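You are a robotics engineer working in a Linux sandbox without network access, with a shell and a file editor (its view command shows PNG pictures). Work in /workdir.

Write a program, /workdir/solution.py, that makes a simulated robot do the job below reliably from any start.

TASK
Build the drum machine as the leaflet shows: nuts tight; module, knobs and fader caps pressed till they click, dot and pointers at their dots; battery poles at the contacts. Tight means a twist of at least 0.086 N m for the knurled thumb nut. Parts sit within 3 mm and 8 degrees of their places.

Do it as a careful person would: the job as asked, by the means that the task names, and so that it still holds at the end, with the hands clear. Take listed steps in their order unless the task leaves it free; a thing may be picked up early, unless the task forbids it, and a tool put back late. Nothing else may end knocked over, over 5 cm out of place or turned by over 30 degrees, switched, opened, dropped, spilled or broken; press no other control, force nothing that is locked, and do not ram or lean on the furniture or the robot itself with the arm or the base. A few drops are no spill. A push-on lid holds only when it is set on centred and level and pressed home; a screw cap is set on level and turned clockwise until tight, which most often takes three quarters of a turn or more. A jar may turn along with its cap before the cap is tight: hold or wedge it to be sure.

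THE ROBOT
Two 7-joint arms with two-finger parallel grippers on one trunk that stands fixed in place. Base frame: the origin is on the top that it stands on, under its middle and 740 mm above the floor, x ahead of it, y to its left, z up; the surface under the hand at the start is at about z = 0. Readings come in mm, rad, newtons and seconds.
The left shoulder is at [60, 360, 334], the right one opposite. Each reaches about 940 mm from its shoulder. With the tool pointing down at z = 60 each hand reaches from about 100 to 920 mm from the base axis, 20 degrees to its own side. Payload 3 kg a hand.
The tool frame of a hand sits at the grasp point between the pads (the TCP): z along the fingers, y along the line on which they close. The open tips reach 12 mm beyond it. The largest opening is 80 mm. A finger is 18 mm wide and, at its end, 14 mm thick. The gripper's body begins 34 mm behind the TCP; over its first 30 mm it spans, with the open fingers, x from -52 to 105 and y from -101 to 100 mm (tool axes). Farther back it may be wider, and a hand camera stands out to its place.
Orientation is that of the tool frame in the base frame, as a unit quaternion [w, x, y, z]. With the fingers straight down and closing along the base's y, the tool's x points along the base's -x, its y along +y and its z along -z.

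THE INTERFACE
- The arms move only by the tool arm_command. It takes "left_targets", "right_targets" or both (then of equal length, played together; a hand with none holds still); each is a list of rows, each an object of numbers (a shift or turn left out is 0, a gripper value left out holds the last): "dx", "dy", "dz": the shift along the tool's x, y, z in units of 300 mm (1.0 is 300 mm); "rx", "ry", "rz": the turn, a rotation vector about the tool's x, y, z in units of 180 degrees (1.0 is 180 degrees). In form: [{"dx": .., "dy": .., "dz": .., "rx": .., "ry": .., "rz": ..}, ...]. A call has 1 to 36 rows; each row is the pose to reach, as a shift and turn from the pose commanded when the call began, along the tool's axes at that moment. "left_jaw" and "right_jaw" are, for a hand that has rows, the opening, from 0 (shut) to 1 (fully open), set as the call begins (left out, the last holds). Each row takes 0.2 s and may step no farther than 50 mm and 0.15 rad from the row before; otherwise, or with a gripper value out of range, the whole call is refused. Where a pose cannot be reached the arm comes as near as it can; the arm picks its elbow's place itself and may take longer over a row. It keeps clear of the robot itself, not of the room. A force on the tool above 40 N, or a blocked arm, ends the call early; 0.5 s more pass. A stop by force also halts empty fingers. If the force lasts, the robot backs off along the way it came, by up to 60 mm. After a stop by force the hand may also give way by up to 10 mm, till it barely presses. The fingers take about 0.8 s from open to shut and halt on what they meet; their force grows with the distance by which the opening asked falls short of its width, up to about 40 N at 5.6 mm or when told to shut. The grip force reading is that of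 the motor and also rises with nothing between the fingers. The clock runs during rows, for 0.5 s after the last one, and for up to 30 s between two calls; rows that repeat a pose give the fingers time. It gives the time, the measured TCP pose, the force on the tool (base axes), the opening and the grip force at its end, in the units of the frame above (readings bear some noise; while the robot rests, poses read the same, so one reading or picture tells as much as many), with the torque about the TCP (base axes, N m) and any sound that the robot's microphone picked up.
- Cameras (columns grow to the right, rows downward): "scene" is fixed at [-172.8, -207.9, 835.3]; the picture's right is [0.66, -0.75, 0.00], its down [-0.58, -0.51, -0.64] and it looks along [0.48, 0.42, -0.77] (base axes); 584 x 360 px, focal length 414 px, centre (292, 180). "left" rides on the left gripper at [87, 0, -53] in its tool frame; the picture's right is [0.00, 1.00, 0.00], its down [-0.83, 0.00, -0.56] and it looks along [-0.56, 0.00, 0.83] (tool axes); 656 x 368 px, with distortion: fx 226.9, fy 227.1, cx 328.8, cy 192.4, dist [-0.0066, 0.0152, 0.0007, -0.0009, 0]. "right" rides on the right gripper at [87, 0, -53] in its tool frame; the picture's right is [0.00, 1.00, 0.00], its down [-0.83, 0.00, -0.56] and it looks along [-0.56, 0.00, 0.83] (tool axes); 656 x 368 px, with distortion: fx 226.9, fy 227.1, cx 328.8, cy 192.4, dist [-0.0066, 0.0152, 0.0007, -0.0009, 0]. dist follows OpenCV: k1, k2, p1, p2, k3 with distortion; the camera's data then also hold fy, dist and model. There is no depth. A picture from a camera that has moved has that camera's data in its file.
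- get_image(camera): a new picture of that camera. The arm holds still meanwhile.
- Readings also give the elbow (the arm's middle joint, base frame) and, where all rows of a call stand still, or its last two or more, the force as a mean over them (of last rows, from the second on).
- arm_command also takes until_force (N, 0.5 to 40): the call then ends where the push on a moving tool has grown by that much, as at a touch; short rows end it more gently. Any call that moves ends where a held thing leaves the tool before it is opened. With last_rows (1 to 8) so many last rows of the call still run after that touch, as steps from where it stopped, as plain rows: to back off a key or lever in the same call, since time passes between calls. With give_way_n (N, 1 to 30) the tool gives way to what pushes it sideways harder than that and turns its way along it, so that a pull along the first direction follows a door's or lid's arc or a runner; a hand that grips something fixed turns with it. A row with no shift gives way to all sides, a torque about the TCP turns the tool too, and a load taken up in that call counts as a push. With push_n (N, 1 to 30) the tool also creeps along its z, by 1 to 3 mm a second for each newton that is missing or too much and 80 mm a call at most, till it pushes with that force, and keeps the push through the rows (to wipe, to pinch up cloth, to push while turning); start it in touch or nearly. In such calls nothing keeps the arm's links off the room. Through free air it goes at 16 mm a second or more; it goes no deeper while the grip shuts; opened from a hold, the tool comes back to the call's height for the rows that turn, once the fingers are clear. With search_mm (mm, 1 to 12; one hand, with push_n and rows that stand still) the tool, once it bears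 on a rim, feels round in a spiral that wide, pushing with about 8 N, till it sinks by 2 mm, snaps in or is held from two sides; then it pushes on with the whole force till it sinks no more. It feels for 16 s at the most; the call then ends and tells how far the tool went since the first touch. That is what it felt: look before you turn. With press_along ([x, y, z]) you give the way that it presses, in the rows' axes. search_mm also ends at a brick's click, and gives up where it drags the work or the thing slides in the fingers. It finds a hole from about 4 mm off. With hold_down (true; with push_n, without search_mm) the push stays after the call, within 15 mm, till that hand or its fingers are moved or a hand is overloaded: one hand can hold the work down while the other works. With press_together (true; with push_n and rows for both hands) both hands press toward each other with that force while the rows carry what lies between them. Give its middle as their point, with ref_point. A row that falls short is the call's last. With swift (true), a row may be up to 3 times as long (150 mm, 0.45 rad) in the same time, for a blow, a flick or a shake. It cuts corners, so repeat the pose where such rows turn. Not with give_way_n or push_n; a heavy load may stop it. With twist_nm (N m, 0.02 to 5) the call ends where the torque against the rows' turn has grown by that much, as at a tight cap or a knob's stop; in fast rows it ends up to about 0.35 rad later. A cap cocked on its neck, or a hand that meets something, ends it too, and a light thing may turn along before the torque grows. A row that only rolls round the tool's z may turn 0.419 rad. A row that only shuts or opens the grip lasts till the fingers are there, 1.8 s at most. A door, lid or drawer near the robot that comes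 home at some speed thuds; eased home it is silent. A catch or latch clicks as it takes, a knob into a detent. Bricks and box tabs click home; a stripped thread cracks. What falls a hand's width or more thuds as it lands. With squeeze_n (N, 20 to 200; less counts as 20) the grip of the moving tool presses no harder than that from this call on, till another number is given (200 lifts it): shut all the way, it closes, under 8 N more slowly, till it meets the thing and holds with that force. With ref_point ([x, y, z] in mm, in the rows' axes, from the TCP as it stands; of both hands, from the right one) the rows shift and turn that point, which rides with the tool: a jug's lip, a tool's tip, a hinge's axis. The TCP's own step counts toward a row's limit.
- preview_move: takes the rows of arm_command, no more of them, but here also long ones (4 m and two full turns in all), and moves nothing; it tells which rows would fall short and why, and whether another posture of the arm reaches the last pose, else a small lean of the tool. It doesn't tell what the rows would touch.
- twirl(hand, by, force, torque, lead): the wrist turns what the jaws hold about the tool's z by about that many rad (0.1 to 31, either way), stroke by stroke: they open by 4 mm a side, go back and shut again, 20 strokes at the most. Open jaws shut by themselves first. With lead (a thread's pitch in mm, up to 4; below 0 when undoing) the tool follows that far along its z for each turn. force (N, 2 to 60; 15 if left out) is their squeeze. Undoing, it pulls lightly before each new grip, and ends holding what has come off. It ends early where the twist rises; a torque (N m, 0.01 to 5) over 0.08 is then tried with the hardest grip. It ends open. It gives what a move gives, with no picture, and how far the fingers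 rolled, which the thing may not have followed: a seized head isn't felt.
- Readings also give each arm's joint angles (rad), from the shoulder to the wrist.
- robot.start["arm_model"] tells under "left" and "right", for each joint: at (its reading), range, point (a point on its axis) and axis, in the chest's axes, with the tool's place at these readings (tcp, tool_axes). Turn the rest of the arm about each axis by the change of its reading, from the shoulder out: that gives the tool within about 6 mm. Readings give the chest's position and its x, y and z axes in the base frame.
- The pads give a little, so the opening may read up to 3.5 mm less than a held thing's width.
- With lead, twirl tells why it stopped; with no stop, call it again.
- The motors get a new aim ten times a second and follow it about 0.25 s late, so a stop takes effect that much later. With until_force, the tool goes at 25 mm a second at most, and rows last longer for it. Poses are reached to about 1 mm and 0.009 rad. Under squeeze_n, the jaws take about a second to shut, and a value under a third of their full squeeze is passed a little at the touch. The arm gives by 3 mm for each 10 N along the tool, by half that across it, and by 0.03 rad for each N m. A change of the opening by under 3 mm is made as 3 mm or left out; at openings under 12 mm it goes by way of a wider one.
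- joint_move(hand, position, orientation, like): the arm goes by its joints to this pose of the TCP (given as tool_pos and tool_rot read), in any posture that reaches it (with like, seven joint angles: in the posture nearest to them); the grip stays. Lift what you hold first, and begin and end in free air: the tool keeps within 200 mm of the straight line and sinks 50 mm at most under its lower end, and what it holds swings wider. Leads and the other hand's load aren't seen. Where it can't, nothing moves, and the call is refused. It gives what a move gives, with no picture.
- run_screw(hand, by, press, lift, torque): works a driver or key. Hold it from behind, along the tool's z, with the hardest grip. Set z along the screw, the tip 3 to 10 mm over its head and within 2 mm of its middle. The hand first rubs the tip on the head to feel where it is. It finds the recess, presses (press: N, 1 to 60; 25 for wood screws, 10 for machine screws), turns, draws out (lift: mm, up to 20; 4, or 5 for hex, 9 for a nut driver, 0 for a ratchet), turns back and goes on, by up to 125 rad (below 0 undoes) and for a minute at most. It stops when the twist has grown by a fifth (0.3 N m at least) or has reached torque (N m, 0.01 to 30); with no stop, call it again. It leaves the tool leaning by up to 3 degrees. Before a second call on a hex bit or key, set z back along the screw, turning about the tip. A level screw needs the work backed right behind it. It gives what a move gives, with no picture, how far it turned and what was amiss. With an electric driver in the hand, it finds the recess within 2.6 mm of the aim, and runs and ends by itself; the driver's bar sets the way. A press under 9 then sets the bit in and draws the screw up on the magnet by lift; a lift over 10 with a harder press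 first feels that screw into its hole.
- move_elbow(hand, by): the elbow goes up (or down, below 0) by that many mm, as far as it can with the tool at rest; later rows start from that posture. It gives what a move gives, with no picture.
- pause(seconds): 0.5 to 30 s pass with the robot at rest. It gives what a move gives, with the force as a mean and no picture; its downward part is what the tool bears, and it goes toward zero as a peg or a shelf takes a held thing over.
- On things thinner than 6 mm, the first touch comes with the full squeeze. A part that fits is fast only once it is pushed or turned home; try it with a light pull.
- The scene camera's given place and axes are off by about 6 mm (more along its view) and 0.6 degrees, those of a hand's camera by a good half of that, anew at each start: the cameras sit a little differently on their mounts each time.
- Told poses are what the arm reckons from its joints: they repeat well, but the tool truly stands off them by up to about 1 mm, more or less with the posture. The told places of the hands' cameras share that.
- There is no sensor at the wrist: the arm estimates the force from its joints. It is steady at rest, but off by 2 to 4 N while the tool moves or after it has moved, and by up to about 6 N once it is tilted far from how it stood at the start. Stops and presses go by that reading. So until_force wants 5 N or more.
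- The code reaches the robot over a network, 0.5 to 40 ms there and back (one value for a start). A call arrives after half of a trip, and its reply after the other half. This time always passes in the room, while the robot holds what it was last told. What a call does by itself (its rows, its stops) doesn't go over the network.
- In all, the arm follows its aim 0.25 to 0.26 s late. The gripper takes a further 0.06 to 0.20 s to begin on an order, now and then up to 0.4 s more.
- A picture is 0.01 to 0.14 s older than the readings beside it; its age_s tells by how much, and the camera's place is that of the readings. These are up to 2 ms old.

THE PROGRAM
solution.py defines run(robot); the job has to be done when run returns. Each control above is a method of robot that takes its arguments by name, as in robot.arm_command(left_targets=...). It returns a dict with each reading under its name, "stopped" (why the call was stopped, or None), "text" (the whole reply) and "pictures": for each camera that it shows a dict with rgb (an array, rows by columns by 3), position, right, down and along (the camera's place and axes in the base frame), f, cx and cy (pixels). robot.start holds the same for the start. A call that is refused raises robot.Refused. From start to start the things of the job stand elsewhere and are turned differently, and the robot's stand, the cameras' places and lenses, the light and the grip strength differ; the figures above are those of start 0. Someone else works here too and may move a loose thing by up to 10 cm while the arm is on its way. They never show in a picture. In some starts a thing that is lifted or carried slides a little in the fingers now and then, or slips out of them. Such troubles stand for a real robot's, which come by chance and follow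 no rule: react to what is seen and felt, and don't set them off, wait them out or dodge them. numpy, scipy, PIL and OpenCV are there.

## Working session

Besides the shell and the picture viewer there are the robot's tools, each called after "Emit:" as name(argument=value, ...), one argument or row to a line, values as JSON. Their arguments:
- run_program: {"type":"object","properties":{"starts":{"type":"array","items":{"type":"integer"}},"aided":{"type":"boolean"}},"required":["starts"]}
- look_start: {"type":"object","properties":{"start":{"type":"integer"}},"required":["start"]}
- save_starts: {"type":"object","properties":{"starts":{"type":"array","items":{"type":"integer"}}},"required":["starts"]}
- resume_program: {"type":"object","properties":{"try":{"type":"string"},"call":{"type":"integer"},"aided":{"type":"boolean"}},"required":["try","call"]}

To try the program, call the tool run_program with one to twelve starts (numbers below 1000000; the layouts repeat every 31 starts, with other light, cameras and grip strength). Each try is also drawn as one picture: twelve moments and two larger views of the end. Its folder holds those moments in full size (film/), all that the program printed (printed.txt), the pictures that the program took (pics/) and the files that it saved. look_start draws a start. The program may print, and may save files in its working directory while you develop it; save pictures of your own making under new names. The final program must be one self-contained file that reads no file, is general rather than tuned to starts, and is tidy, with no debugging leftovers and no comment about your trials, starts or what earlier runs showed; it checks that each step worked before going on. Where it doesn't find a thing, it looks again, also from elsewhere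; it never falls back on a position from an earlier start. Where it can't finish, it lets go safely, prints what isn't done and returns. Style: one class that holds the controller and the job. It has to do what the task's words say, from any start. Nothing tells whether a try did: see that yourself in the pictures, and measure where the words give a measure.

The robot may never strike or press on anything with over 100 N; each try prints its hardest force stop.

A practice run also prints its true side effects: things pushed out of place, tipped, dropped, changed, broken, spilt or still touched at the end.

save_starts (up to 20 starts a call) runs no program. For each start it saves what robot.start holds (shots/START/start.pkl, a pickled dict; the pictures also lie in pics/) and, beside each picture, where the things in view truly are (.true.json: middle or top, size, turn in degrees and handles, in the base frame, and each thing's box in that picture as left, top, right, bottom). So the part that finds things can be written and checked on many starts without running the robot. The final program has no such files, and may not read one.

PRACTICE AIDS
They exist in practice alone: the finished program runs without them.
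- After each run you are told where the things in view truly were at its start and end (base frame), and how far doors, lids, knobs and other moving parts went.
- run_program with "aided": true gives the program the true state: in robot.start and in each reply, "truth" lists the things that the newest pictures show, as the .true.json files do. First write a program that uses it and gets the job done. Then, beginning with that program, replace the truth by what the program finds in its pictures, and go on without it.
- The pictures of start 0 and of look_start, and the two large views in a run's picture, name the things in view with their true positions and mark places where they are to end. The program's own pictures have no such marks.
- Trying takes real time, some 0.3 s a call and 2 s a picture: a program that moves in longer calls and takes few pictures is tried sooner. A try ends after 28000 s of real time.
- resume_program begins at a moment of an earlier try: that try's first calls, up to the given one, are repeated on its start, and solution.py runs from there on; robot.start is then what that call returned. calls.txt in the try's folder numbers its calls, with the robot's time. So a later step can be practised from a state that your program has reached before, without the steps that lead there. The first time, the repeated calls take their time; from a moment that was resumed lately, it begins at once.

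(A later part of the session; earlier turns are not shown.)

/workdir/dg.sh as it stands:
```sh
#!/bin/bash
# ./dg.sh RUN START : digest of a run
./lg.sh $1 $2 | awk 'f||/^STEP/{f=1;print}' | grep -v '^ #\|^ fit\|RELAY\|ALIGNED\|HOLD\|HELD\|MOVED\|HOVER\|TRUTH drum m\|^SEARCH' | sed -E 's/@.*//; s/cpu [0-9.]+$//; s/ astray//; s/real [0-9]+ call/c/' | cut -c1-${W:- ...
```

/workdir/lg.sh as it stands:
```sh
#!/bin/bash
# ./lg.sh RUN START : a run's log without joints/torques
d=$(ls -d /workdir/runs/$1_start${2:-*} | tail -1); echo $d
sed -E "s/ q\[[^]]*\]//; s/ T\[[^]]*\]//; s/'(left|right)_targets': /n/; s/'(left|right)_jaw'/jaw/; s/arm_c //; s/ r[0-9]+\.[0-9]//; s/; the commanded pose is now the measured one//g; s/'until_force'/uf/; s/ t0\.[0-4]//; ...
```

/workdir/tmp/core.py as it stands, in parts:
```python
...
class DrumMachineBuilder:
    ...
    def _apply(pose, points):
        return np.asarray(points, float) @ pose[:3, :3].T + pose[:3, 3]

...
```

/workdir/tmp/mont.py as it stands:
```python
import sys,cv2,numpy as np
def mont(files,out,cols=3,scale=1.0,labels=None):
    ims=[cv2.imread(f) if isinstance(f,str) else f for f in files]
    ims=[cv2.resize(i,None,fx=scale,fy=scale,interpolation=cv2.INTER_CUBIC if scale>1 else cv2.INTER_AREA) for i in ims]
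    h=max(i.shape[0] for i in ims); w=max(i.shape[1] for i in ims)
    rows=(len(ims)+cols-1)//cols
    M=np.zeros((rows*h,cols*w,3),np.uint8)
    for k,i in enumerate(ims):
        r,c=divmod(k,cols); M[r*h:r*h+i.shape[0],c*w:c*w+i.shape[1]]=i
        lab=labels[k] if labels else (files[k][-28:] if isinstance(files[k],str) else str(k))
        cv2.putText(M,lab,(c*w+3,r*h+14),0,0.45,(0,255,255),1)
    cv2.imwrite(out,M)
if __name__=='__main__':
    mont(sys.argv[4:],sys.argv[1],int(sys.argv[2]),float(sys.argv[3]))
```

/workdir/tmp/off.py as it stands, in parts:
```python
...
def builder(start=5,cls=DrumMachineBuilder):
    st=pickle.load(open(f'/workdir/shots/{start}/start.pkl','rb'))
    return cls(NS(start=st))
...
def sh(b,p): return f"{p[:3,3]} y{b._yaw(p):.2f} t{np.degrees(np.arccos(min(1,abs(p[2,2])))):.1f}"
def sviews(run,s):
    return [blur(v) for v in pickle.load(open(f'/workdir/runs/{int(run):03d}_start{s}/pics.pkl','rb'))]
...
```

```bash
cd /workdir; ./lg.sh 036 3 | awk '/^DROP/{f=1} f' | cut -c1-190 | head -60; echo; ./dg.sh 036 6 | uniq | cut -c1-200 | grep -v 'INSERTED\|ONSEAT' | head -70
```

```text
DROP plate -75 -37
 #162 l {n1, jaw: 21.8} -> [308.5 175.8 92.1] y-72.5 F[0.4, 0.3, 0.7] w21.8 g0.0 t243 
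 #163 l {n1, jaw: 0.0} -> [308.6 175.8 92.1] y-72.5 F[0.6, 0.3, 0.3] w0.0 g26.4 t244 
TROUBLE attempt dropped on purpose @ ['_deliver']
SLIP plate from [351.18 348.78] at [308.6 175.8 92.1]
SEARCH ('plate', 'cream') [('left', np.float64(308.6), np.float64(175.8), 300.0)]
 #164 joint l {} -> [350.8 151.1 210.6] y-30.3 t29.9 F[1.4, -1.3, 0.8] w0.0 g26.5 t246 
 #165 pic 43 left search
 fit 1 6 [290.28 150.99 58.37] y14.4 t12.1 d [4.34 -0.34 11.37 7.17 9.79 -4.26] 101 0.24
 fit 1 6 [287.61 148.85 48.14] y110.1 t1.9 d [1.66 -2.49 1.14 -1.75 -0.81 0.8 ] 149 0.38
 fit 1 6 [288.15 149.65 57.72] y-159.9 t10.6 d [2.21 -1.69 10.72 10.58 1.12 0.54] 82 0.21
 fit 1 6 [286.14 147.75 48.66] y-70.3 t3.2 d [0.19 -3.59 1.66 -0.05 -3.19 0.43] 167 0.4
FOUND plate None
 #166 joint l {} -> [254.1 692.5 350.7] y60.0 t30.0 F[0.7, -1.5, 0.6] w0.0 g26.3 t251 
 #167 pic 44 left search
 fit 1 6 [562.72 211.46 0.39] y55.4 t3.1 d [6.93 6.04 0.39 -0.22 3.12 -2.27] 49 0.2
 fit 1 6 [550.88 199.17 0.67] y149.7 t8.7 d [-4.91 -6.25 0.67 1.66 -8.53 1.69] 52 0.25
 fit 1 6 [566.96 209.46 5.3 ] y-124.0 t5.0 d [11.17 4.04 5.3 -1.57 4.79 -1.54] 48 0.28
 fit 1 6 [553.7 202.05 0.88] y-32.7 t2.2 d [-2.09 -3.37 0.88 -1.55 -1.55 -0.42] 46 0.18
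FOUND plate None
 #168 joint l {} -> [482.5 664.2 350.4] y30.0 t30.1 F[0.1, -1.0, 1.4] w0.0 g26.6 t254 
 #169 pic 45 left search
 fit 1 6 [580.52 185.99 1.85] y16.7 t4.1 d [1.28 -2.27 1.85 0.39 4.12 -4.63] 24 0.06
 fit 1 6 [579.76 186.51 2.14] y115.0 t1.8 d [0.53 -1.75 2.14 1.66 -0.72 3.6 ] 39 0.1
 fit 1 6 [575.89 185.62 0.99] y-159.2 t5.0 d [-3.35 -2.64 0.99 2.31 -4.47 -0.6 ] 63 0.15
 fit 1 6 [579.35 188.85 -1.21] y-69.8 t2.9 d [0.12 0.59 -1.21 -2.47 1.47 -1.17] 50 0.12
 fit 1 6 [572.71 216.17 26.62] y26.5 t3.5 d [2. 0.17 -0.38 2.61 -2.35 5.05] 33 0.08
 fit 1 6 [572.64 215.12 28.76] y110.7 t4.0 d [1.92 -0.88 1.76 2.39 3.26 -0.71] 26 0.07
 fit 1 6 [569.31 214.61 28.15] y-158.8 t5.8 d [-1.41 -1.38 1.15 4.49 -3.62 -0.25] 57 0.13
 fit 1 6 [570.16 216.15 27.34] y-70.3 t0.5 d [-0.56 0.15 0.34 0.42 -0.3 -1.7 ] 36 0.08
 fit 1 6 [568.93 236.5 49.02] y26.9 t5.3 d [4.53 -0.04 2.02 3.66 -3.81 5.45] 44 0.1
 fit 1 6 [565.97 237.93 45.26] y111.5 t3.0 d [1.57 1.38 -1.74 1.51 2.63 0.08] 24 0.06
 fit 1 6 [564.79 235.51 48.59] y-157.7 t5.2 d [0.39 -1.04 1.59 4.64 -2.33 0.82] 43 0.1
 fit 1 6 [565.59 233.74 48.27] y-70.6 t2.9 d [1.18 -2.81 1.27 2.63 1.24 -1.95] 42 0.1
FOUND plate None
 #170 joint l {} -> [625.8 562.2 350.8] y120.3 t29.8 F[0.8, -0.8, -1.0] w0.0 g26.5 t258 
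 #171 pic 46 left search
FOUND plate None
 #172 joint l {} -> [625.8 303. 349.8] y120.1 t29.9 F[0.9, 0.4, 0.7] w0.0 g26.7 t261 
 #173 joint l {} -> [625.1 233. 350.6] y120.3 t29.8 F[1.7, -1.4, 0.3] w0.0 g26.3 t262 
 #174 pic 47 left search
 fit 1 6 [233.24 167.22 -1.21] y17.5 t2.2 d [-0.18 4. -1.21 1.58 -1.56 -2.02] 105 0.28
 fit 1 6 [234.71 159.1 3.74] y104.1 t4.5 d [1.29 -4.11 3.74 3.44 2.85 -5.45] 86 0.22
 fit 1 6 [230.79 162.37 3.21] y-165.4 t6.9 d [-2.63 -0.85 3.21 5. -4.72 -5.02] 96 0.22
 fit 1 6 [241.87 162.67 9.1 ] y-71.0 t2.9 d [8.45 -0.54 9.1 -0.86 2.74 -0.5 ] 183 0.43
 fit 1 6 [259.21 172.92 27.48] y13.6 t6.6 d [-0.08 7.98 0.48 5.59 -3.44 -6.02] 104 0.24
 fit 1 6 [275.07 164.29 45.46] y109.0 t3.0 d [15.77 -0.66 18.46 1.09 -2.79 -0.51] 199 0.47
 fit 1 6 [260.35 163.12 26.35] y-161.4 t5.4 d [1.06 -1.83 -0.65 2. -5.04 -0.93] 96 0.25
 fit 1 6 [276.31 165.31 45.33] y-70.4 t2.2 d [17.02 0.36 18.33 0.23 -2.16 0.12] 381 1.0
 fit 1 6 [275.88 174.76 53.63] y19.2 t3.0 d [-2.58 8.54 6.63 1.51 -2.65 -0.26] 98 0.26
 fit 1 6 [278.46 164.83 48.67] y109.4 t3.2 d [-0. -1.4 1.67 0.55 -3.16 -0.07] 203 0.48
 fit 1 6 [274.27 175.63 51.83] y-160.5 t2.5 d [-4.19 9.4 4.83 0.94 -2.31 0.04] 99 0.26
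 fit 1 6 [279.61 165.43 48.74] y-70.3 t2.6 d [1.15 -0.79 1.74 0.13 -2.64 0.16] 380 1.0
 TRUTH face plate [280.0, 166.0, 57.0] -70.0 3 [42.0, 72.0]
STEP 6 plate cream t262 real 282 call 174
TROUBLE attempt neither hand can bring the plate to its seat @ ['_fetch']
STEP 6 plate cream t262 real 282 call 174
SEARCH ('plate', 'cream') ()
 #175 joint l {} -> [255.1 692.7 350.9] y60.0 t29.8 F[0.8, -1.3, 2.4] w0.0 g26.3 t266 
 #176 pic 48 left search

STEP 0 pad blue t85 c 49
 TRUTH blue drum pad [189.0, 69.0, 37.0] -176.0 0 [28.0, 46.0]
STEP 1 pad yellow t108 c 65
NEW knob black [400.86 -24.74] 0.85
 TRUTH yellow drum pad [232.0, 73.0, 37.0] 94.0 0 [28.0, 46.0]
STEP 2 pad red t130 c 82
 TRUTH red drum pad [275.0, 76.0, 37.0] 94.0 0 [28.0, 46.0]
STEP 3 pad red t149 c 98
TROUBLE attempt the fingers did not shut on the pad 
STEP 3 pad red t166 c 106
 TRUTH red drum pad [193.0, 23.0, 37.0] 94.0 0 [28.0, 46.0]
STEP 4 pad blue t208 c 136
TROUBLE attempt the right hand did not arrive: it fell short 
STEP 4 pad blue t227 c 145
TROUBLE attempt neither hand can bring the pad to its seat 
STEP 4 pad blue t243 c 152
TROUBLE attempt the right hand did not arrive: it fell short 
STEP 4 pad blue t301 c 189
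TROUBLE attempt neither hand can bring the pad to its seat 
STEP 4 pad blue t318 c 196
TROUBLE attempt neither hand can bring the pad to its seat 
STEP 4 pad blue t367 c 227
TROUBLE attempt neither hand can bring the pad to its seat 
GIVEUP pad in _complete
 return action()
 File "solution.py", line 2193, in _attempt
 self.guard('attempt', super()._attempt)
 ~~~~~~~~~~^^^^^^^^^^^^^^^^^^^^^^^^^^^^^
 File "solution.py", line 2187, in guard
 if self.troubles > self.MAXTROUBLE: raise RuntimeError('too many troubles')
 ^^^^^^^^^^^^^^^^^^^^^^^^^^^^^^^^^^^^^^^
RuntimeError: too many troubles

STEP 4 pad yellow t408 c 254
 TRUTH yellow drum pad [279.0, 30.0, 37.0] -176.0 0 [28.0, 46.0]
STEP 5 plate cream t430 c 271
DROP plate 7 -22
TROUBLE attempt dropped on purpose 
SLIP plate from [380.49 378.5 ] at [243.2 96.6 93.3]
FOUND plate None
 TRUTH face plate [241.0, 68.0, 58.0] -3.0 2 [45.0, 71.0]
STEP 5 plate cream t497 c 309
TROUBLE attempt neither hand can bring the plate to its seat 
STEP 5 plate cream t497 c 309
FOUND plate None
TROUBLE attempt neither hand can bring the plate to its seat 
STEP 5 plate cream t503 c 313
FOUND plate None
TROUBLE attempt neither hand can bring the plate to its seat 
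STEP 5 plate cream t510 c 317
FOUND plate None
TROUBLE attempt neither hand can bring the plate to its seat 
STEP 5 plate cream t518 c 321
FOUND plate None
TROUBLE attempt neither hand can bring the plate to its seat 
STEP 5 plate cream t524 c 325
FOUND plate None
TROUBLE attempt neither hand can bring the plate to its seat 
STEP 5 plate cream t531 c 329
FOUND plate None
TROUBLE attempt neither hand can bring the plate to its seat 
GIVEUP plate in _complete
 return action()
 File "solution.py", line 2193, in _attempt
 self.guard('attempt', super()._attempt)
 ~~~~~~~~~~^^^^^^^^^^^^^^^^^^^^^^^^^^^^^
 File "solution.py", line 2187, in guard
 if self.troubles > self.MAXTROUBLE: raise RuntimeError('too many troubles')
 ^^^^^^^^^^^^^^^^^^^^^^^^^^^^^^^^^^^^^^^
RuntimeError: too many troubles
```

```bash
cd /workdir; cat dev/base.py; cat tmp/m4.py tmp/t46.py tmp/t48.py; ls runs/036_start2; cat runs/036_start14/printed.txt | tail; ./lg.sh 036 14 | tail -8 | cut -c1-200; for s in 14 2 3 6; do echo == $s; ./lg.sh 036 $s | grep -n -i '40 N\|force on the tool' | cut -c1-250 | head; done
```

```text
import pickle, time, traceback
np.set_printoptions(precision=2, suppress=True, linewidth=220)


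class Spy:
    def __init__(self, robot):
        self.inner = robot

    def __getattr__(self, name):
        return getattr(self.inner, name)

    def get_image(self, **k):
        self.last = self.inner.get_image(**k)
        return self.last


class Dev(DrumMachineBuilder):
    def __init__(self, robot):
        self.f = open('log.txt', 'w'); self.pics = []; self.tag = ''; self.t0 = time.time(); self.ncall = 0
        self.truth = robot.start.get('truth')
        super().__init__(Spy(robot))

    def log(self, *a):
        print(*a, file=self.f, flush=True)

    def show(self, pose):
        tilt = np.degrees(np.arccos(np.clip(abs(pose[2, 2]), 0, 1)))
        return f"{pose[:3, 3]} y{self._yaw(pose):.1f} t{tilt:.1f}"

    def _call(self, control, **arguments):
        t = time.time()
        hand = arguments.get('hand') or ('left' if 'left_targets' in arguments else 'right')
        opts = {k: (len(v) if k.endswith('targets') else (round(v * 80, 1) if k.endswith('jaw') else v)) for k, v in arguments.items() if k not in ('hand', 'orientation', 'like', 'position')}
        try:
            r = super()._call(control, **arguments)
        except self.Trouble as e:
            self.log('   REFUSED', control, opts, e); raise
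        self.ncall += 1
        extra = ' | '.join(l for l in r['text'].split('\n') if not l.startswith(('left_', 'right_', 'chest', 'clock', 'left joints', 'right joints', 'truth')))
        self.log(f"  #{self.ncall} {control[:5]} {hand[0]} {opts} -> {self.show(self._tool(hand))} F{r[hand+'_force']} T{r[hand+'_torque']} w{r[hand+'_width']} g{r[hand+'_grip_force']} q{self._joints(hand)} t{r['clock']:.0f} r{time.time()-t:.1f}", ('STOP ' + str(r['stopped'])) if r['stopped'] else '', extra)
        return r

    def _snap(self, camera):
        view = super()._snap(camera)
        self.ncall += 1
        self.truth = self.robot.last.get('truth')
        keep = SimpleNamespace(**vars(view)); keep.rgb = self.robot.last['pictures'][camera]['rgb']; keep.tag = self.tag; keep.truth = self.truth
        keep.mount = self.mount[camera].copy(); keep.case = self.case
        keep.joints = {h: self._joints(h) for h in HANDS}; keep.tools = {h: self._tool(h) for h in HANDS}
        view.index = keep.index = len(self.pics)
        self.log(f"  #{self.ncall} pic {len(self.pics)} {camera} {self.tag}")
        self.pics.append(keep)
        return view

    def save(self):
        pickle.dump(self.pics, open('pics.pkl', 'wb'))

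    def main(self):
        self.build()


def run(robot):
    job = JOB(robot)
    try:
        job.main()
    except Exception:
        job.log(traceback.format_exc()); print(traceback.format_exc()[-120:])
    finally:
        job.log('real time', round(time.time() - job.t0), 'cpu', round(time.process_time()), 'calls', job.ncall)
        job.save()


JOB = Dev
from off import *
# m4.py RUN START cols scale idx...
V=sviews(sys.argv[1],int(sys.argv[2])); cols=int(sys.argv[3]); sc=float(sys.argv[4]); idx=[int(a) for a in sys.argv[5:]]
mont([np.ascontiguousarray(gam(V[k].raw,.85)[::-1,::-1,::-1] if V[k].camera!='scene' else V[k].raw[...,::-1]) for k in idx],'/workdir/tmp/a.png',cols,sc,[f"{k} {V[k].camera} {V[k].tag}" for k in idx])
from off import *
import sys
run=int(sys.argv[1]); ims=[]; cache={}
for a in sys.argv[2:]:
    s,ii=a.split(':'); s=int(s)
    b=builder(s); vars(b).update(pickle.load(open(f'/workdir/runs/{run:03d}_start{s}/world.pkl','rb')))
    V=sviews(run,s)
    for i in map(int,ii.split(',')):
        v=V[i]; c=v.tool[:3,3]*[1,1,0]+[0,0,8]
        im=crop(b,v,c,half=45,s=2.2,g=.8); cv2.putText(im,f'{s}:{i} {v.tag}',(3,14),0,.45,(255,255,255)); ims.append(im)
n=min(7,len(ims)); ims+= [np.zeros_like(ims[0])]*(-len(ims)%n)
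cv2.imwrite('/workdir/tmp/a.png',np.vstack([np.hstack(ims[i:i+n]) for i in range(0,len(ims),n)]))
from off import *
import sys
run=int(sys.argv[1]); ims=[]
for a in sys.argv[2:]:
    s,i0=map(int,a.split(':'))
    b=builder(s); vars(b).update(pickle.load(open(f'/workdir/runs/{run:03d}_start{s}/world.pkl','rb')))
    V=sviews(run,s); vs=V[i0:i0+3]; kind=vs[0].tag.split()[1]; c=vs[0].tool[:2,3]
    b.loose=[b._thing(k,col,p) for k,col,p in vs[0].loose]; b.case.pose=vs[0].case; b.done=STEPS[:vs[0].done]
    ps=[p for p in b.loose if p.kind==kind]
    part=min(ps,key=lambda p:np.linalg.norm(p.pose[:2,3]-c)); b._circle=lambda *a:vs; part.astray=True
    r=b._examine(part)
    for v in vs:
        pts=[(b._apply(part.pose,b._corners(*SOLIDS[kind])),(0,255,0))]+[(bl.hull,(255,255,255)) for bl in b._unexplained(v,part.colour,part)]
        im=crop(b,v,b._middle(part),half=45,s=2.5,g=.8,pts=pts); cv2.putText(im,f'{s}:{v.index} {r}',(3,14),0,.45,(255,255,255)); ims.append(im)
n=min(6,len(ims)); ims+= [np.zeros_like(ims[0])]*(-len(ims)%n)
cv2.imwrite('/workdir/tmp/a.png',np.vstack([np.hstack(ims[i:i+n]) for i in range(0,len(ims),n)]))
calls.txt
film
film.png
log.txt
pics
pics.pkl
printed.txt
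solution.py
world.pkl
 ~~~~~~~~~~^^^^^^^^^^^^^^^^^^^^^^^^^^^^^
 File "solution.py", line 2187, in guard
 if self.troubles > self.MAXTROUBLE: raise RuntimeError('too many troubles')
 ^^^^^^^^^^^^^^^^^^^^^^^^^^^^^^^^^^^^^^^
RuntimeError: too many troubles

 #1122 l {n3} -> [362.6 80.3 97. ] y112.2 F[-0.9, 1.0, -0.5] w37.6 g0.1 t1847 stops so far: 2, the hardest at 40 N
real time 1998 cpu 328 calls 1122
== 14
1722: #1025 l {uf: 12, n4, jaw: 60.4} -> [363. 78.9 64.5] y-158.9 F[-2.1, -0.4, 1.0] w60.7 g0.1 t1694 STOP stopped in row 3 (left hand): TOUCH | stopped in row 3 (left hand): the force on the tool changed by as much as was asked; the commanded pose n
1742: #1040 l {uf: 12, n4, jaw: 60.4} -> [362.7 80.1 46.4] y17.7 F[-1.5, 0.1, -0.2] w60.7 g0.1 t1723 STOP stopped in row 3 (left hand): TOUCH | stopped in row 3 (left hand): the force on the tool changed by as much as was asked; the commanded pose no
1765: #1058 r {uf: 12, n4, jaw: 60.4} -> [362.6 79.5 43.6] y14.0 t0.5 F[0.5, 0.9, 1.8] w60.0 g0.1 t1752 STOP stopped in row 4 (right hand): TOUCH | stopped in row 4 (right hand): the force on the tool changed by as much as was asked; the commanded po
1785: #1073 r {uf: 12, n4, jaw: 60.4} -> [361.2 80.1 63.7] y-160.3 F[1.2, 0.4, -0.2] w60.0 g0.0 t1774 STOP stopped in row 3 (right hand): TOUCH | stopped in row 3 (right hand): the force on the tool changed by as much as was asked; the commanded pose
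1805: #1088 r {uf: 12, n4, jaw: 37.6} -> [361.9 79.5 64.8] y104.0 F[0.9, -0.3, 2.6] w38.0 g0.3 t1792 STOP stopped in row 3 (right hand): TOUCH | stopped in row 3 (right hand): the force on the tool changed by as much as was asked; the commanded pose 
1828: #1106 l {uf: 12, n4, jaw: 37.6} -> [361.4 79.8 64.5] y-71.0 F[0.3, -0.5, 0.7] w37.6 g0.1 t1823 STOP stopped in row 3 (left hand): TOUCH | stopped in row 3 (left hand): the force on the tool changed by as much as was asked; the commanded pose no
1848: #1121 l {uf: 12, n4, jaw: 37.6} -> [362.3 80.5 64.3] y112.2 F[-0.6, -0.6, 0.4] w37.5 g0.0 t1846 STOP stopped in row 3 (left hand): the force on the tool passed its limit at 40 N stops so far: 2, the hardest at 40 N | stopped in row 3 (left hand
1849:TROUBLE attempt the left hand did not arrive: stopped in row 3 (left hand): the force on the tool passed its limit at 40 N @ ['_fetch', '_right', '_pick_up', '_pick_up', '_grasp', '_grasp', '_expect_at']
1860: #1122 l {n3} -> [362.6 80.3 97. ] y112.2 F[-0.9, 1.0, -0.5] w37.6 g0.1 t1847 stops so far: 2, the hardest at 40 N
== 2
831: #595 l {uf: 12, n4, jaw: 60.4} -> [371. 273.2 64.1] y-34.7 F[-1.9, 1.7, 0.4] w60.2 g0.1 t1035 STOP stopped in row 3 (left hand): the force on the tool passed its limit at 40 N stops so far: 1, the hardest at 40 N | stopped in row 3 (left hand): 
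832:TROUBLE attempt the left hand did not arrive: stopped in row 3 (left hand): the force on the tool passed its limit at 40 N @ ['_fetch', '_right', '_pick_up', '_pick_up', '_grasp', '_grasp', '_expect_at']
833: #596 l {n1, jaw: 65.2} -> [371. 273.1 64.1] y-34.7 F[-1.9, 1.7, 0.5] w65.1 g0.0 t1036 stops so far: 1, the hardest at 40 N
834: #597 l {n3} -> [371.1 272.8 96.5] y-34.8 F[-1.2, 0.4, 0.6] w65.1 g0.1 t1037 stops so far: 1, the hardest at 40 N
836: #598 joint l {} -> [371. 273.3 114.9] y-45.3 F[0.9, 0.3, 0.7] w65.1 g0.0 t1039 stops so far: 1, the hardest at 40 N
837: #599 l {n1} -> [371.2 273.4 114.8] y-45.2 F[0.8, 0.3, 0.6] w65.1 g0.1 t1039 stops so far: 1, the hardest at 40 N
839: #601 joint l {} -> [371.5 273.3 114.8] y90.1 F[-0.6, 2.0, -0.6] w65.1 g0.1 t1043 stops so far: 1, the hardest at 40 N
840: #602 l {n1} -> [371.5 273.3 114.8] y90.0 F[-0.6, 2.0, -0.6] w65.1 g0.1 t1044 stops so far: 1, the hardest at 40 N
842: #604 joint l {} -> [371.3 273.2 114.6] y-134.9 F[-0.7, 0.9, 0.9] w65.1 g0.1 t1050 stops so far: 1, the hardest at 40 N
843: #605 l {n1} -> [371.2 273.2 114.6] y-134.9 F[-0.7, 0.9, 0.9] w65.1 g0.0 t1051 stops so far: 1, the hardest at 40 N
== 3
== 6
```

```bash
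cd /workdir; ./dg.sh 036 14 | uniq | cut -c1-150 | awk '/^STEP 0 battery|^STEP 1 battery/{f=1} f' | grep -v ONSEAT | head -60
```

```text
STEP 0 battery orange t1397 c 860
DROP battery 79 24
TROUBLE attempt dropped on purpose 
SLIP battery from [469.29 42.68] at [340.3 27.2 97.8]
EXAMINED True battery [349.72 48.79 35.23] up [-0.04 1. -0.02] True 
 TRUTH square battery [350.0, 50.0, 35.0] -100.0 90 [22.0, 48.0]
STEP 0 battery orange t1432 c 881
EXAMINED True battery [350.55 48.69 35.05] up [0.03 1. -0.02] True 
 TRUTH square battery [350.0, 50.0, 35.0] -100.0 90 [22.0, 48.0]
 STRAYPICK left [350.55 48.69 44.05] y-100.1 0 0 29.1 9.2
EXAMINED True battery [476.18 352.61 12.8 ] up [0. 1. -0.] True 
 TRUTH square battery [475.0, 353.0, 13.0] -45.0 90 [0.0, 26.0]
 STRAYPICK right [473.18 349.64 20.75] y44.8 t28.0 48 1 60.4 0.6
EXAMINED True battery [451.88 339.24 8.75] up [-0.01 0. 1. ] True 
 TRUTH square battery [452.0, 338.0, 9.0] 124.0 180 [0.0, 17.0]
 STRAYPICK left [455.37 341.63 16.7 ] y-145.5 t28.0 48 1 60.4 -5.1
EXAMINED True battery [508.39 389.22 12.87] up [-0.01 1. -0. ] True 
 TRUTH square battery [507.0, 390.0, 13.0] -45.0 90 [0.0, 26.0]
 STRAYPICK left [508.39 389.22 21.87] y45.2 48 1 60.4 -0.9
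DROP battery 58 37
TROUBLE attempt dropped on purpose 
SLIP battery from [486.81 390.55] at [354. 49.4 96.9]
EXAMINED True battery [362.93 79.1 26.35] up [0.1 0.65 -0.76] True 
 TRUTH square battery [362.0, 81.0, 26.0] -72.0 42 [11.0, 41.0]
STEP 0 battery orange t1671 c 1012
EXAMINED True battery [362.86 79.3 29.07] up [-0. 0.25 -0.97] True 
 TRUTH square battery [362.0, 81.0, 26.0] -72.0 42 [11.0, 41.0]
 STRAYPICK left [362.86 79.3 39.57] y-158.9 0 0 60.4 9.9
TROUBLE attempt the left hand did not arrive: stopped in row 3 (left hand): TOUCH 
STEP 0 battery orange t1696 c 1027
EXAMINED True battery [363.24 80.05 26.98] up [0. 0.64 0.76] True 
 TRUTH square battery [362.0, 81.0, 26.0] -72.0 42 [11.0, 41.0]
 STRAYPICK left [363.24 80.05 38.98] y17.8 0 0 60.4 10.9
TROUBLE attempt the left hand did not arrive: stopped in row 3 (left hand): TOUCH 
STEP 0 battery orange t1725 c 1042
EXAMINED True battery [363.79 79.56 27.47] up [0.01 -0.54 0.84] True 
 TRUTH square battery [362.0, 81.0, 26.0] -72.0 42 [11.0, 41.0]
 STRAYPICK right [363.79 79.56 39.47] y14.2 0 0 60.4 11.0
TROUBLE attempt the right hand did not arrive: stopped in row 4 (right hand): TOUCH 
STEP 0 battery orange t1754 c 1060
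EXAMINED True battery [361.56 79.22 28.5 ] up [-0.04 -0.55 0.83] True 
 TRUTH square battery [362.0, 81.0, 26.0] -72.0 42 [11.0, 41.0]
 STRAYPICK right [361.56 79.22 39. ] y-160.5 0 0 60.4 10.1
TROUBLE attempt the right hand did not arrive: stopped in row 3 (right hand): TOUCH 
STEP 0 battery orange t1776 c 1075
EXAMINED True battery [361.62 79.1 28.2 ] up [-0.09 0.59 0.8 ] True 
 TRUTH square battery [362.0, 81.0, 26.0] -72.0 42 [11.0, 41.0]
 STRAYPICK right [361.62 79.1 37.2 ] y104.1 0 0 37.6 12.0
TROUBLE attempt the right hand did not arrive: stopped in row 3 (right hand): TOUCH 
STEP 0 battery orange t1794 c 1090
EXAMINED True battery [361.45 79.45 28.43] up [-0.01 -0.55 -0.84] True 
 TRUTH square battery [362.0, 81.0, 26.0] -72.0 42 [11.0, 41.0]
 STRAYPICK left [361.45 79.45 37.43] y-70.9 0 0 37.6 12.2
TROUBLE attempt the left hand did not arrive: stopped in row 3 (left hand): TOUCH 
STEP 0 battery orange t1825 c 1108
EXAMINED True battery [362.76 80.23 27.3 ] up [0.06 0.4 0.91] True 
 TRUTH square battery [362.0, 81.0, 26.0] -72.0 42 [11.0, 41.0]
 STRAYPICK left [362.76 80.23 36.3 ] y112.1 0 0 37.6 11.5
TROUBLE attempt the left hand did not arrive: stopped in row 3 (left hand): the force on the tool passed its limit at 40 N 
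GIVEUP battery in _complete
```

```bash
cd /workdir; ./dg.sh 036 2 | uniq | cut -c1-150 | grep -v 'ONSEAT\|INSERTED' | head -150
```

```text
STEP 0 module purple t84 c 50
 REFUSED joint_move {} joint_move was refused: it found no way there; nothing moved
DROP module -90 17
TROUBLE attempt dropped on purpose 
SLIP module from [437.04 534.79] at [337.5 376.2 94.2]
EXAMINED False module [343.97 318.94 40.3 ] up [0. 0. 1.] False 
 TRUTH sound module [344.0, 317.0, 28.0] 97.0 165 [18.0, 39.0]
NEW battery orange [306.76 -889.45] 0.62
GONE battery orange [306.76 -889.45]
NEW battery orange [367.86 -890.14] 0.75
 TRUTH sound module [344.0, 317.0, 28.0] 97.0 165 [18.0, 39.0]
STEP 0 module purple t174 c 103
GONE battery orange [367.86 -890.14]
NEW battery orange [462.68 -805.39] 0.81
GONE battery orange [462.68 -805.39]
NEW battery orange [512.08 -769.24] 0.74
TROUBLE attempt no purple module is to be seen 
STEP 0 module purple t217 c 129
EXAMINED False module [336.86 331.15 40.3 ] up [0. 0. 1.] False 
 TRUTH sound module [344.0, 317.0, 28.0] 97.0 165 [18.0, 39.0]
NEW pad yellow [269.52 -145.84] 0.62
GONE battery orange [512.08 -769.24]
GONE pad yellow [269.52 -145.84]
NEW battery orange [463.62 -804.31] 0.76
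GONE battery orange [463.62 -804.31]
NEW battery orange [514.21 -768.75] 0.66
TROUBLE attempt no purple module is to be seen 
STEP 0 module purple t291 c 168
GONE battery orange [514.21 -768.75]
NEW battery orange [367.62 -891.2 ] 0.77
EXAMINED False module [337.22 331.44 40.3 ] up [0. 0. 1.] False 
 TRUTH sound module [344.0, 317.0, 28.0] 97.0 165 [18.0, 39.0]
TROUBLE attempt no purple module is to be seen 
STEP 0 module purple t368 c 208
EXAMINED False module [337.46 330.7 40.3 ] up [0. 0. 1.] False 
 TRUTH sound module [344.0, 317.0, 28.0] 97.0 165 [18.0, 39.0]
 REFUSED joint_move {} joint_move was refused: it found no way there; nothing moved
GONE battery orange [367.62 -891.2 ]
NEW battery orange [306.71 -886.39] 0.6
GONE battery orange [306.71 -886.39]
NEW battery orange [367.72 -889.64] 0.74
TROUBLE attempt no purple module is to be seen 
STEP 0 module purple t443 c 249
GONE battery orange [367.72 -889.64]
NEW battery orange [463.44 -803.69] 0.74
GONE battery orange [463.44 -803.69]
NEW battery orange [514.21 -767.52] 0.74
NEW pad yellow [433.73 -457.27] 0.6
EXAMINED False module [337.32 331.37 40.3 ] up [0. 0. 1.] False 
 TRUTH sound module [344.0, 317.0, 28.0] 97.0 165 [18.0, 39.0]
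TROUBLE attempt no purple module is to be seen 
STEP 0 module purple t502 c 285
EXAMINED False module [337.38 330.55 40.3 ] up [0. 0. 1.] False 
 TRUTH sound module [344.0, 317.0, 28.0] 97.0 165 [18.0, 39.0]
GONE pad yellow [433.73 -457.27]
GONE battery orange [514.21 -767.52]
NEW battery orange [462.92 -803.31] 0.72
GONE battery orange [462.92 -803.31]
NEW battery orange [511.97 -766.44] 0.71
NEW pad yellow [433.99 -457.66] 0.61
TROUBLE attempt no purple module is to be seen 
STEP 0 module purple t582 c 324
GONE pad yellow [433.99 -457.66]
GONE battery orange [511.97 -766.44]
NEW battery orange [306.32 -887.86] 0.64
GONE battery orange [306.32 -887.86]
NEW battery orange [364.9 -896.09] 0.86
EXAMINED False module [347.82 300.08 40.3 ] up [0. 0. 1.] False 
 TRUTH sound module [344.0, 317.0, 28.0] 97.0 165 [18.0, 39.0]
TROUBLE attempt no purple module is to be seen 
STEP 0 module purple t640 c 360
EXAMINED False module [337.04 330.99 40.3 ] up [0. 0. 1.] False 
 TRUTH sound module [344.0, 317.0, 28.0] 97.0 165 [18.0, 39.0]
GONE battery orange [364.9 -896.09]
NEW battery orange [306.47 -885.68] 0.68
GONE battery orange [306.47 -885.68]
NEW battery orange [465.85 -803.85] 0.77
GONE battery orange [465.85 -803.85]
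TROUBLE attempt no purple module is to be seen 
GIVEUP module in _complete
 return action()
 File "solution.py", line 2193, in _attempt
 self.guard('attempt', super()._attempt)
 ~~~~~~~~~~^^^^^^^^^^^^^^^^^^^^^^^^^^^^^
 File "solution.py", line 2187, in guard
 if self.troubles > self.MAXTROUBLE: raise RuntimeError('too many troubles')
 ^^^^^^^^^^^^^^^^^^^^^^^^^^^^^^^^^^^^^^^
RuntimeError: too many troubles

STEP 0 battery orange t721 c 399
EXAMINED True battery [466.98 276.18 8.55] up [0. 0. 1.] False 
 TRUTH square battery [466.0, 277.0, 9.0] -26.0 0 [0.0, 17.0]
DROP battery 35 11
TROUBLE attempt dropped on purpose 
SLIP battery from [466.02 276.65] at [329.9 252.3 98.3]
EXAMINED True battery [339.89 246.17 29.68] up [0.27 0.11 -0.96] True 
 TRUTH square battery [341.0, 248.0, 31.0] -97.0 0 [22.0, 39.0]
STEP 0 battery orange t799 c 441
EXAMINED True battery [339.43 245.84 30.04] up [0.01 0.08 -1. ] True 
 TRUTH square battery [341.0, 248.0, 31.0] -97.0 0 [22.0, 39.0]
 STRAYPICK right [339.43 245.84 45.04] y-96.4 0 0 37.6 12.6
DROP battery -15 29
TROUBLE attempt dropped on purpose 
SLIP battery from [298.01 102.13] at [348. 299.6 97. ]
EXAMINED True battery [370.12 272.27 33.57] up [-0.44 0.9 0. ] True 
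 TRUTH square battery [372.0, 274.0, 34.0] -125.0 90 [12.0, 55.0]
STEP 0 battery orange t872 c 486
EXAMINED False battery [370.12 272.27 33.57] up [-0.44 0.9 0. ] True 
 TRUTH square battery [372.0, 274.0, 34.0] -125.0 90 [12.0, 55.0]
EXAMINED False battery [330.18 169.32 38.55] up [0. 0. 1.] False 
EXAMINED True battery [370.05 272.12 33.58] up [0.43 0.9 0.05] True 
 TRUTH square battery [372.0, 274.0, 34.0] -125.0 90 [12.0, 55.0]
EXAMINED True battery [370.24 272.09 33.95] up [-0.42 0.91 0.03] True 
 TRUTH square battery [372.0, 274.0, 34.0] -125.0 90 [12.0, 55.0]
 STRAYPICK right [370.24 272.09 42.95] y54.7 0 0 29.1 9.2
TROUBLE attempt the right hand did not arrive: stopped in row 3 (right hand): TOUCH 
STEP 0 battery orange t944 c 534
EXAMINED True battery [370.43 271.89 34.16] up [-0.45 0.89 -0.03] True 
 TRUTH square battery [372.0, 274.0, 34.0] -125.0 90 [12.0, 55.0]
 STRAYPICK right [370.43 271.89 43.16] y-123.2 0 0 29.1 9.5
TROUBLE attempt the right hand did not arrive: stopped in row 3 (right hand): TOUCH 
STEP 0 battery orange t971 c 549
EXAMINED True battery [370.35 272.13 34.22] up [-0.45 0.89 -0.03] True 
 TRUTH square battery [372.0, 274.0, 34.0] -125.0 90 [12.0, 55.0]
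 STRAYPICK left [370.35 272.13 43.22] y56.5 0 0 29.1 9.9
TROUBLE attempt the left hand did not arrive: stopped in row 3 (left hand): TOUCH 
STEP 0 battery orange t998 c 567
EXAMINED True battery [371.43 273.22 34.07] up [-0.47 0.88 -0.01] True 
 TRUTH square battery [372.0, 274.0, 34.0] -125.0 90 [12.0, 55.0]
 STRAYPICK left [371.43 273.22 43.07] y-124.8 0 0 29.1 9.4
TROUBLE attempt the left hand did not arrive: stopped in row 3 (left hand): TOUCH 
STEP 0 battery orange t1019 c 582
EXAMINED True battery [371.17 273.41 33.9 ] up [0.45 0.89 -0.02] True 
 TRUTH square battery [372.0, 274.0, 34.0] -125.0 90 [12.0, 55.0]
 STRAYPICK left [371.17 273.41 42.9 ] y-34.5 0 0 60.4 11.5
TROUBLE attempt the left hand did not arrive: stopped in row 3 (left hand): the force on the tool passed its limit at 40 N 
STEP 0 battery orange t1037 c 597
EXAMINED True battery [370.89 273.34 34.06] up [0.44 0.9 -0.04] True 
 TRUTH square battery [372.0, 274.0, 34.0] -125.0 90 [12.0, 55.0]
 STRAYPICK right [370.89 273.34 43.06] y144.5 0 0 60.4 11.7
TROUBLE attempt the right hand did not arrive: stopped in row 3 (right hand): TOUCH 
STEP 0 battery orange t1068 c 615
EXAMINED True battery [370.13 272.12 34. ] up [-0.42 0.91 0.03] True 
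 TRUTH square battery [372.0, 274.0, 34.0] -125.0 90 [12.0, 55.0]
 STRAYPICK right [370.13 272.12 43. ] y-36.3 0 0 60.4 11.3
TROUBLE attempt the right hand did not arrive: stopped in row 3 (right hand): TOUCH 
GIVEUP battery in _complete
 return action()
 File "solution.py", line 2193, in _attempt
 self.guard('attempt', super()._attempt)
```

```bash
cd /workdir; ./lg.sh 036 14 | grep -n 'pic .*examine battery' | tail -6;  ./lg.sh 036 2 | grep -n 'pic .*examine' | awk '{print $4,$6,$7}' | tr '\n' ';'; ./lg.sh 036 14 | grep 'TRUTH drum m' | tail -3; ./lg.sh 036 2 | grep 'TRUTH drum m' | tail -3
cat > tmp/t53.py <<'E'
from off import *
for s in (14,2):
    V=sviews(36,s); b=builder(s)
    v=[v for v in V if v.tag=='examine battery'][-1]
    print(s,v.index,sh(b,v.case))
    for t in v.truth:
        if 'machine' in t['name'] or 'battery' in t['name'] or 'module' in t['name']:
            print(t['name'],t['centre'],t['yaw'],t['tilt'],b._apply(np.linalg.inv(v.case),t['centre']))
E
cd tmp; python3 t53.py
```

```text
1818: #1099 pic 339 right examine battery
1826: #1105 pic 340 left examine battery
1835: #1111 pic 341 left examine battery
1838: #1114 pic 342 left examine battery
1841: #1117 pic 343 left examine battery
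1846: #1120 pic 344 left examine battery
20 examine module;21 examine module;22 examine module;23 examine module;24 examine module;25 examine module;26 examine module;27 examine module;28 examine module;29 examine module;30 examine module;31 examine module;32 examine module;33 examine module;34 examine module;36 examine module;37 examine module;38 examine module;39 examine module;40 examine module;41 examine module;42 examine module;43 examine module;44 examine module;45 examine module;46 examine module;48 examine module;49 examine module;50 examine module;51 examine module;52 examine module;53 examine module;54 examine module;55 examine module;56 examine module;57 examine module;58 examine module;59 examine module;60 examine module;61 examine module;63 examine module;64 examine module;65 examine module;66 examine module;67 examine module;68 examine module;69 examine module;70 examine module;71 examine module;72 examine module;73 examine module;74 examine module;75 examine module;76 examine module;78 examine module;79 examine module;80 examine module;81 examine module;82 examine module;83 examine module;84 examine module;85 examine module;86 examine module;87 examine module;88 examine module;89 examine module;90 examine module;91 examine module;93 examine module;94 examine module;95 examine module;96 examine module;97 examine module;98 examine module;99 examine module;100 examine module;101 examine module;102 examine module;103 examine module;104 examine module;105 examine module;106 examine module;108 examine module;109 examine module;110 examine module;111 examine module;112 examine module;113 examine module;114 examine module;115 examine module;116 examine module;117 examine module;118 examine module;119 examine module;120 examine module;121 examine module;133 examine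 module;134 examine module;135 examine module;136 examine module;138 examine module;139 examine module;140 examine module;141 examine module;142 examine module;143 examine module;144 examine module;145 examine module;146 examine module;147 examine module;148 examine module;149 examine module;150 examine module;151 examine module;154 examine battery;155 examine battery;156 examine battery;161 examine battery;162 examine battery;163 examine battery;164 examine battery;165 examine battery;166 examine battery;167 examine battery;172 examine battery;173 examine battery;174 examine battery;175 examine battery;176 examine battery;177 examine battery;179 examine battery;180 examine battery;181 examine battery;182 examine battery;183 examine battery;184 examine battery;185 examine battery;186 examine battery;187 examine battery;188 examine battery;189 examine battery;190 examine battery;191 examine battery;192 examine battery;193 examine battery;194 examine battery;195 examine battery;196 examine battery;197 examine battery;198 examine battery;199 examine battery;200 examine battery;201 examine battery;202 examine battery;203 examine battery;204 examine battery;205 examine battery;206 examine battery;207 examine battery;208 examine battery;209 examine battery;210 examine battery;211 examine battery;212 examine battery;213 examine battery;228 examine pad;229 examine pad;230 examine pad;231 examine pad;232 examine pad;233 examine pad;234 examine pad;245 examine pad;246 examine pad;247 examine pad;248 examine pad;249 examine pad;250 examine pad;251 examine pad;252 examine pad;253 examine pad;254 examine pad;255 examine pad;256 examine pad;257 examine pad;258 examine pad;259 examine pad;260 examine pad;261 examine pad;262 examine pad;263 examine pad;264 examine pad;265 examine pad;269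 examine pad;270 examine pad;271 examine pad;272 examine pad;273 examine pad;274 examine pad;275 examine pad;276 examine pad;277 examine pad;278 examine pad;279 examine pad;280 examine pad;281 examine pad;282 examine pad;283 examine pad;284 examine pad;285 examine pad;286 examine pad;287 examine pad;288 examine pad;289 examine pad;290 examine pad;291 examine pad;292 examine pad;293 examine pad;294 examine pad;295 examine pad;296 examine pad;297 examine pad;298 examine pad;299 examine pad;300 examine pad;301 examine pad;302 examine pad;303 examine pad;304 examine pad;305 examine pad;306 examine pad;307 examine pad;308 examine pad;309 examine pad;310 examine pad;312 examine pad;313 examine pad;314 examine pad;315 examine pad;316 examine pad;317 examine pad;318 examine pad;319 examine pad;320 examine pad;321 examine pad;322 examine pad;323 examine pad;324 examine pad;325 examine pad;326 examine pad;330 examine pad;331 examine pad;332 examine pad;333 examine pad;336 examine pad;337 examine pad;338 examine pad;339 examine pad;344 examine pad;345 examine pad;346 examine pad;347 examine pad;348 examine pad;349 examine pad;350 examine pad;351 examine pad;352 examine pad;353 examine pad;354 examine pad;355 examine pad;357 examine pad;358 examine pad;359 examine pad;360 examine pad;361 examine pad;362 examine pad;363 examine pad;364 examine pad;365 examine pad;366 examine pad;367 examine pad;368 examine pad;369 examine pad;370 examine pad;371 examine pad;372 examine pad;373 examine pad;374 examine pad;375 examine pad;376 examine pad;377 examine pad;378 examine pad;379 examine pad;380 examine pad;381 examine pad;382 examine pad;383 examine pad;384 examine pad;385 examine pad;387 examine pad;388 examine pad;389 examine pad;390 examine pad;392 examine pad;393 examine pad;394 examine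 pad;395 examine pad;396 examine pad;397 examine pad;398 examine pad;399 examine pad;400 examine pad;401 examine pad;402 examine pad;403 examine pad;404 examine pad;405 examine pad;406 examine pad;407 examine pad;408 examine pad;409 examine pad;410 examine pad;411 examine pad;412 examine pad;413 examine pad;414 examine pad;415 examine pad;416 examine pad;417 examine pad;418 examine pad;419 examine pad;420 examine pad;421 examine pad;422 examine pad;423 examine pad;424 examine pad;425 examine pad;426 examine pad;427 examine pad;428 examine pad;429 examine pad;430 examine pad;431 examine pad;432 examine pad; TRUTH drum machine case [316.0, 106.0, 26.0] -90.0 0 [0.0, 52.0]
 TRUTH drum machine case [320.0, 285.0, 26.0] -90.0 0 [0.0, 52.0]
 TRUTH drum machine case [320.0, 284.0, 26.0] -90.0 0 [0.0, 52.0]
 TRUTH drum machine case [320.0, 284.0, 26.0] -90.0 0 [0.0, 52.0]Traceback (most recent call last):
  File "/workdir/tmp/t53.py", line 3, in <module>
    V=sviews(36,s); b=builder(s)
  File "/workdir/tmp/off.py", line 34, in sviews
    return [blur(v) for v in pickle.load(open(f'/workdir/runs/{int(run):03d}_start{s}/pics.pkl','rb'))]
                             ~~~~~~~~~~~^^^^^^^^^^^^^^^^^^^^^^^^^^^^^^^^^^^^^^^^^^^^^^^^^^^^^^^^^^^^^^
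EOFError: Ran out of input
```

```bash
cd /workdir; ls -la runs/036_start*/; df -h . | tail -1; free -m; cat runs/036_start14/printed.txt | head; ls runs/036_start14/pics | wc -l;  ls runs/036_start14/pics | tail -5
```

```text
runs/036_start14/:
total 1102268
drwxr-xr-x  4 agent agent       4096 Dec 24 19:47 .
drwxr-xr-x 80 agent agent       4096 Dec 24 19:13 ..
-rw-r--r--  1 agent agent      26330 Jan  1  1970 calls.txt
drwxr-xr-x  2 agent agent       4096 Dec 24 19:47 film
-rw-r--r--  1 agent agent    1233018 Jan  1  1970 film.png
-rw-r--r--  1 agent agent     211946 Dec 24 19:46 log.txt
drwxr-xr-x  2 agent agent      20480 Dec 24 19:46 pics
-rw-r--r--  1 agent agent 1121772470 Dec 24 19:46 pics.pkl
-rw-r--r--  1 agent agent          0 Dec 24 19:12 printed.txt
-rw-r--r--  1 agent agent     125201 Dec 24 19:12 solution.py
-rw-r--r--  1 agent agent    5298178 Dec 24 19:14 world.pkl

runs/036_start2/:
total 1541072
drwxr-xr-x  4 agent agent       4096 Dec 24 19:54 .
drwxr-xr-x 80 agent agent       4096 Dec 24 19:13 ..
-rw-r--r--  1 agent agent      33231 Jan  1  1970 calls.txt
drwxr-xr-x  2 agent agent       4096 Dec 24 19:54 film
-rw-r--r--  1 agent agent    1524152 Jan  1  1970 film.png
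-rw-r--r--  1 agent agent     243105 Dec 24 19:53 log.txt
drwxr-xr-x  2 agent agent      36864 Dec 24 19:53 pics
-rw-r--r--  1 agent agent 1570757498 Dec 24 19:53 pics.pkl
-rw-r--r--  1 agent agent          0 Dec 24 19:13 printed.txt
-rw-r--r--  1 agent agent     125201 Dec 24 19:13 solution.py
-rw-r--r--  1 agent agent    5298158 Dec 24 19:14 world.pkl

runs/036_start3/:
total 261972
drwxr-xr-x  4 agent agent      4096 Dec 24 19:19 .
drwxr-xr-x 80 agent agent      4096 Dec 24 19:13 ..
-rw-r--r--  1 agent agent      5072 Jan  1  1970 calls.txt
drwxr-xr-x  2 agent agent      4096 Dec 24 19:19 film
-rw-r--r--  1 agent agent   1596746 Jan  1  1970 film.png
-rw-r--r--  1 agent agent     58725 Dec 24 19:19 log.txt
drwxr-xr-x  2 agent agent      4096 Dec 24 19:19 pics
-rw-r--r--  1 agent agent 261138537 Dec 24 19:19 pics.pkl
-rw-r--r--  1 agent agent         0 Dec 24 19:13 printed.txt
-rw-r--r--  1 agent agent    125201 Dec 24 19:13 solution.py
-rw-r--r--  1 agent agent   5298171 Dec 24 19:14 world.pkl

runs/036_start6/:
total 364860
drwxr-xr-x  4 agent agent      4096 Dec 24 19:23 .
drwxr-xr-x 80 agent agent      4096 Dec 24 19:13 ..
-rw-r--r--  1 agent agent      7480 Jan  1  1970 calls.txt
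drwxr-xr-x  2 agent agent      4096 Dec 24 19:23 film
-rw-r--r--  1 agent agent   1716128 Jan  1  1970 film.png
-rw-r--r--  1 agent agent     73766 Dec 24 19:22 log.txt
drwxr-xr-x  2 agent agent     12288 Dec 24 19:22 pics
-rw-r--r--  1 agent agent 366353122 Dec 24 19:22 pics.pkl
-rw-r--r--  1 agent agent         0 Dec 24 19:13 printed.txt
-rw-r--r--  1 agent agent    125201 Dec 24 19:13 solution.py
-rw-r--r--  1 agent agent   5298191 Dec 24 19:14 world.pkl
/dev/vda        252G   13G   70G  15% /
               total        used        free      shared  buff/cache   available
Mem:            3984         449        2371          13        1389        3535
Swap:              0           0           0
696
977_left.png
983_right.json
983_right.png
990_right.json
990_right.png
```

```bash
cd /workdir; cat runs/036_start14/pics/990_right.json | head -40 | tr -d ' \n'; echo; grep -n '#990 \|#977 ' runs/036_start14/log.txt | cut -c1-100; grep -c REFUSED runs/036_start14/log.txt; sed -n '985,992p' runs/036_start14/calls.txt; du -sh runs; ls runs | wc -l
```

```text
{"position":[428.2,311.8,192.0],"right":[0.7061,-0.7081,-0.0018],"down":[-0.6884,-0.6858,-0.2361],"along":[0.1659,0.168,-0.9717],"f":226.9,"cx":328.8,"cy":192.4,"fy":227.1,"dist":[-0.0066,0.0152,0.0007,-0.0009,0],"model":"radial","age_s":0.039}
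1650:  #977 arm_c l {'left_targets': 1} -> [508.  390.1  96.6] y45.0 t0.0 F[-0.6, 0.3, 0.5] T[-0.15,
1667:  #990 arm_c l {'left_targets': 1} -> [483.4 383.3  96.7] y-44.5 t0.1 F[0.2, 0.2, -0.4] T[-0.06
0
985 1632.4 s arm_command
986 1634.3 s arm_command
987 1635.7 s arm_command
988 1637.2 s arm_command
989 1639.5 s joint_move
990 1640.3 s arm_command
991 1640.3 s get_image
992 1643.3 s joint_move
11G	runs
78
```

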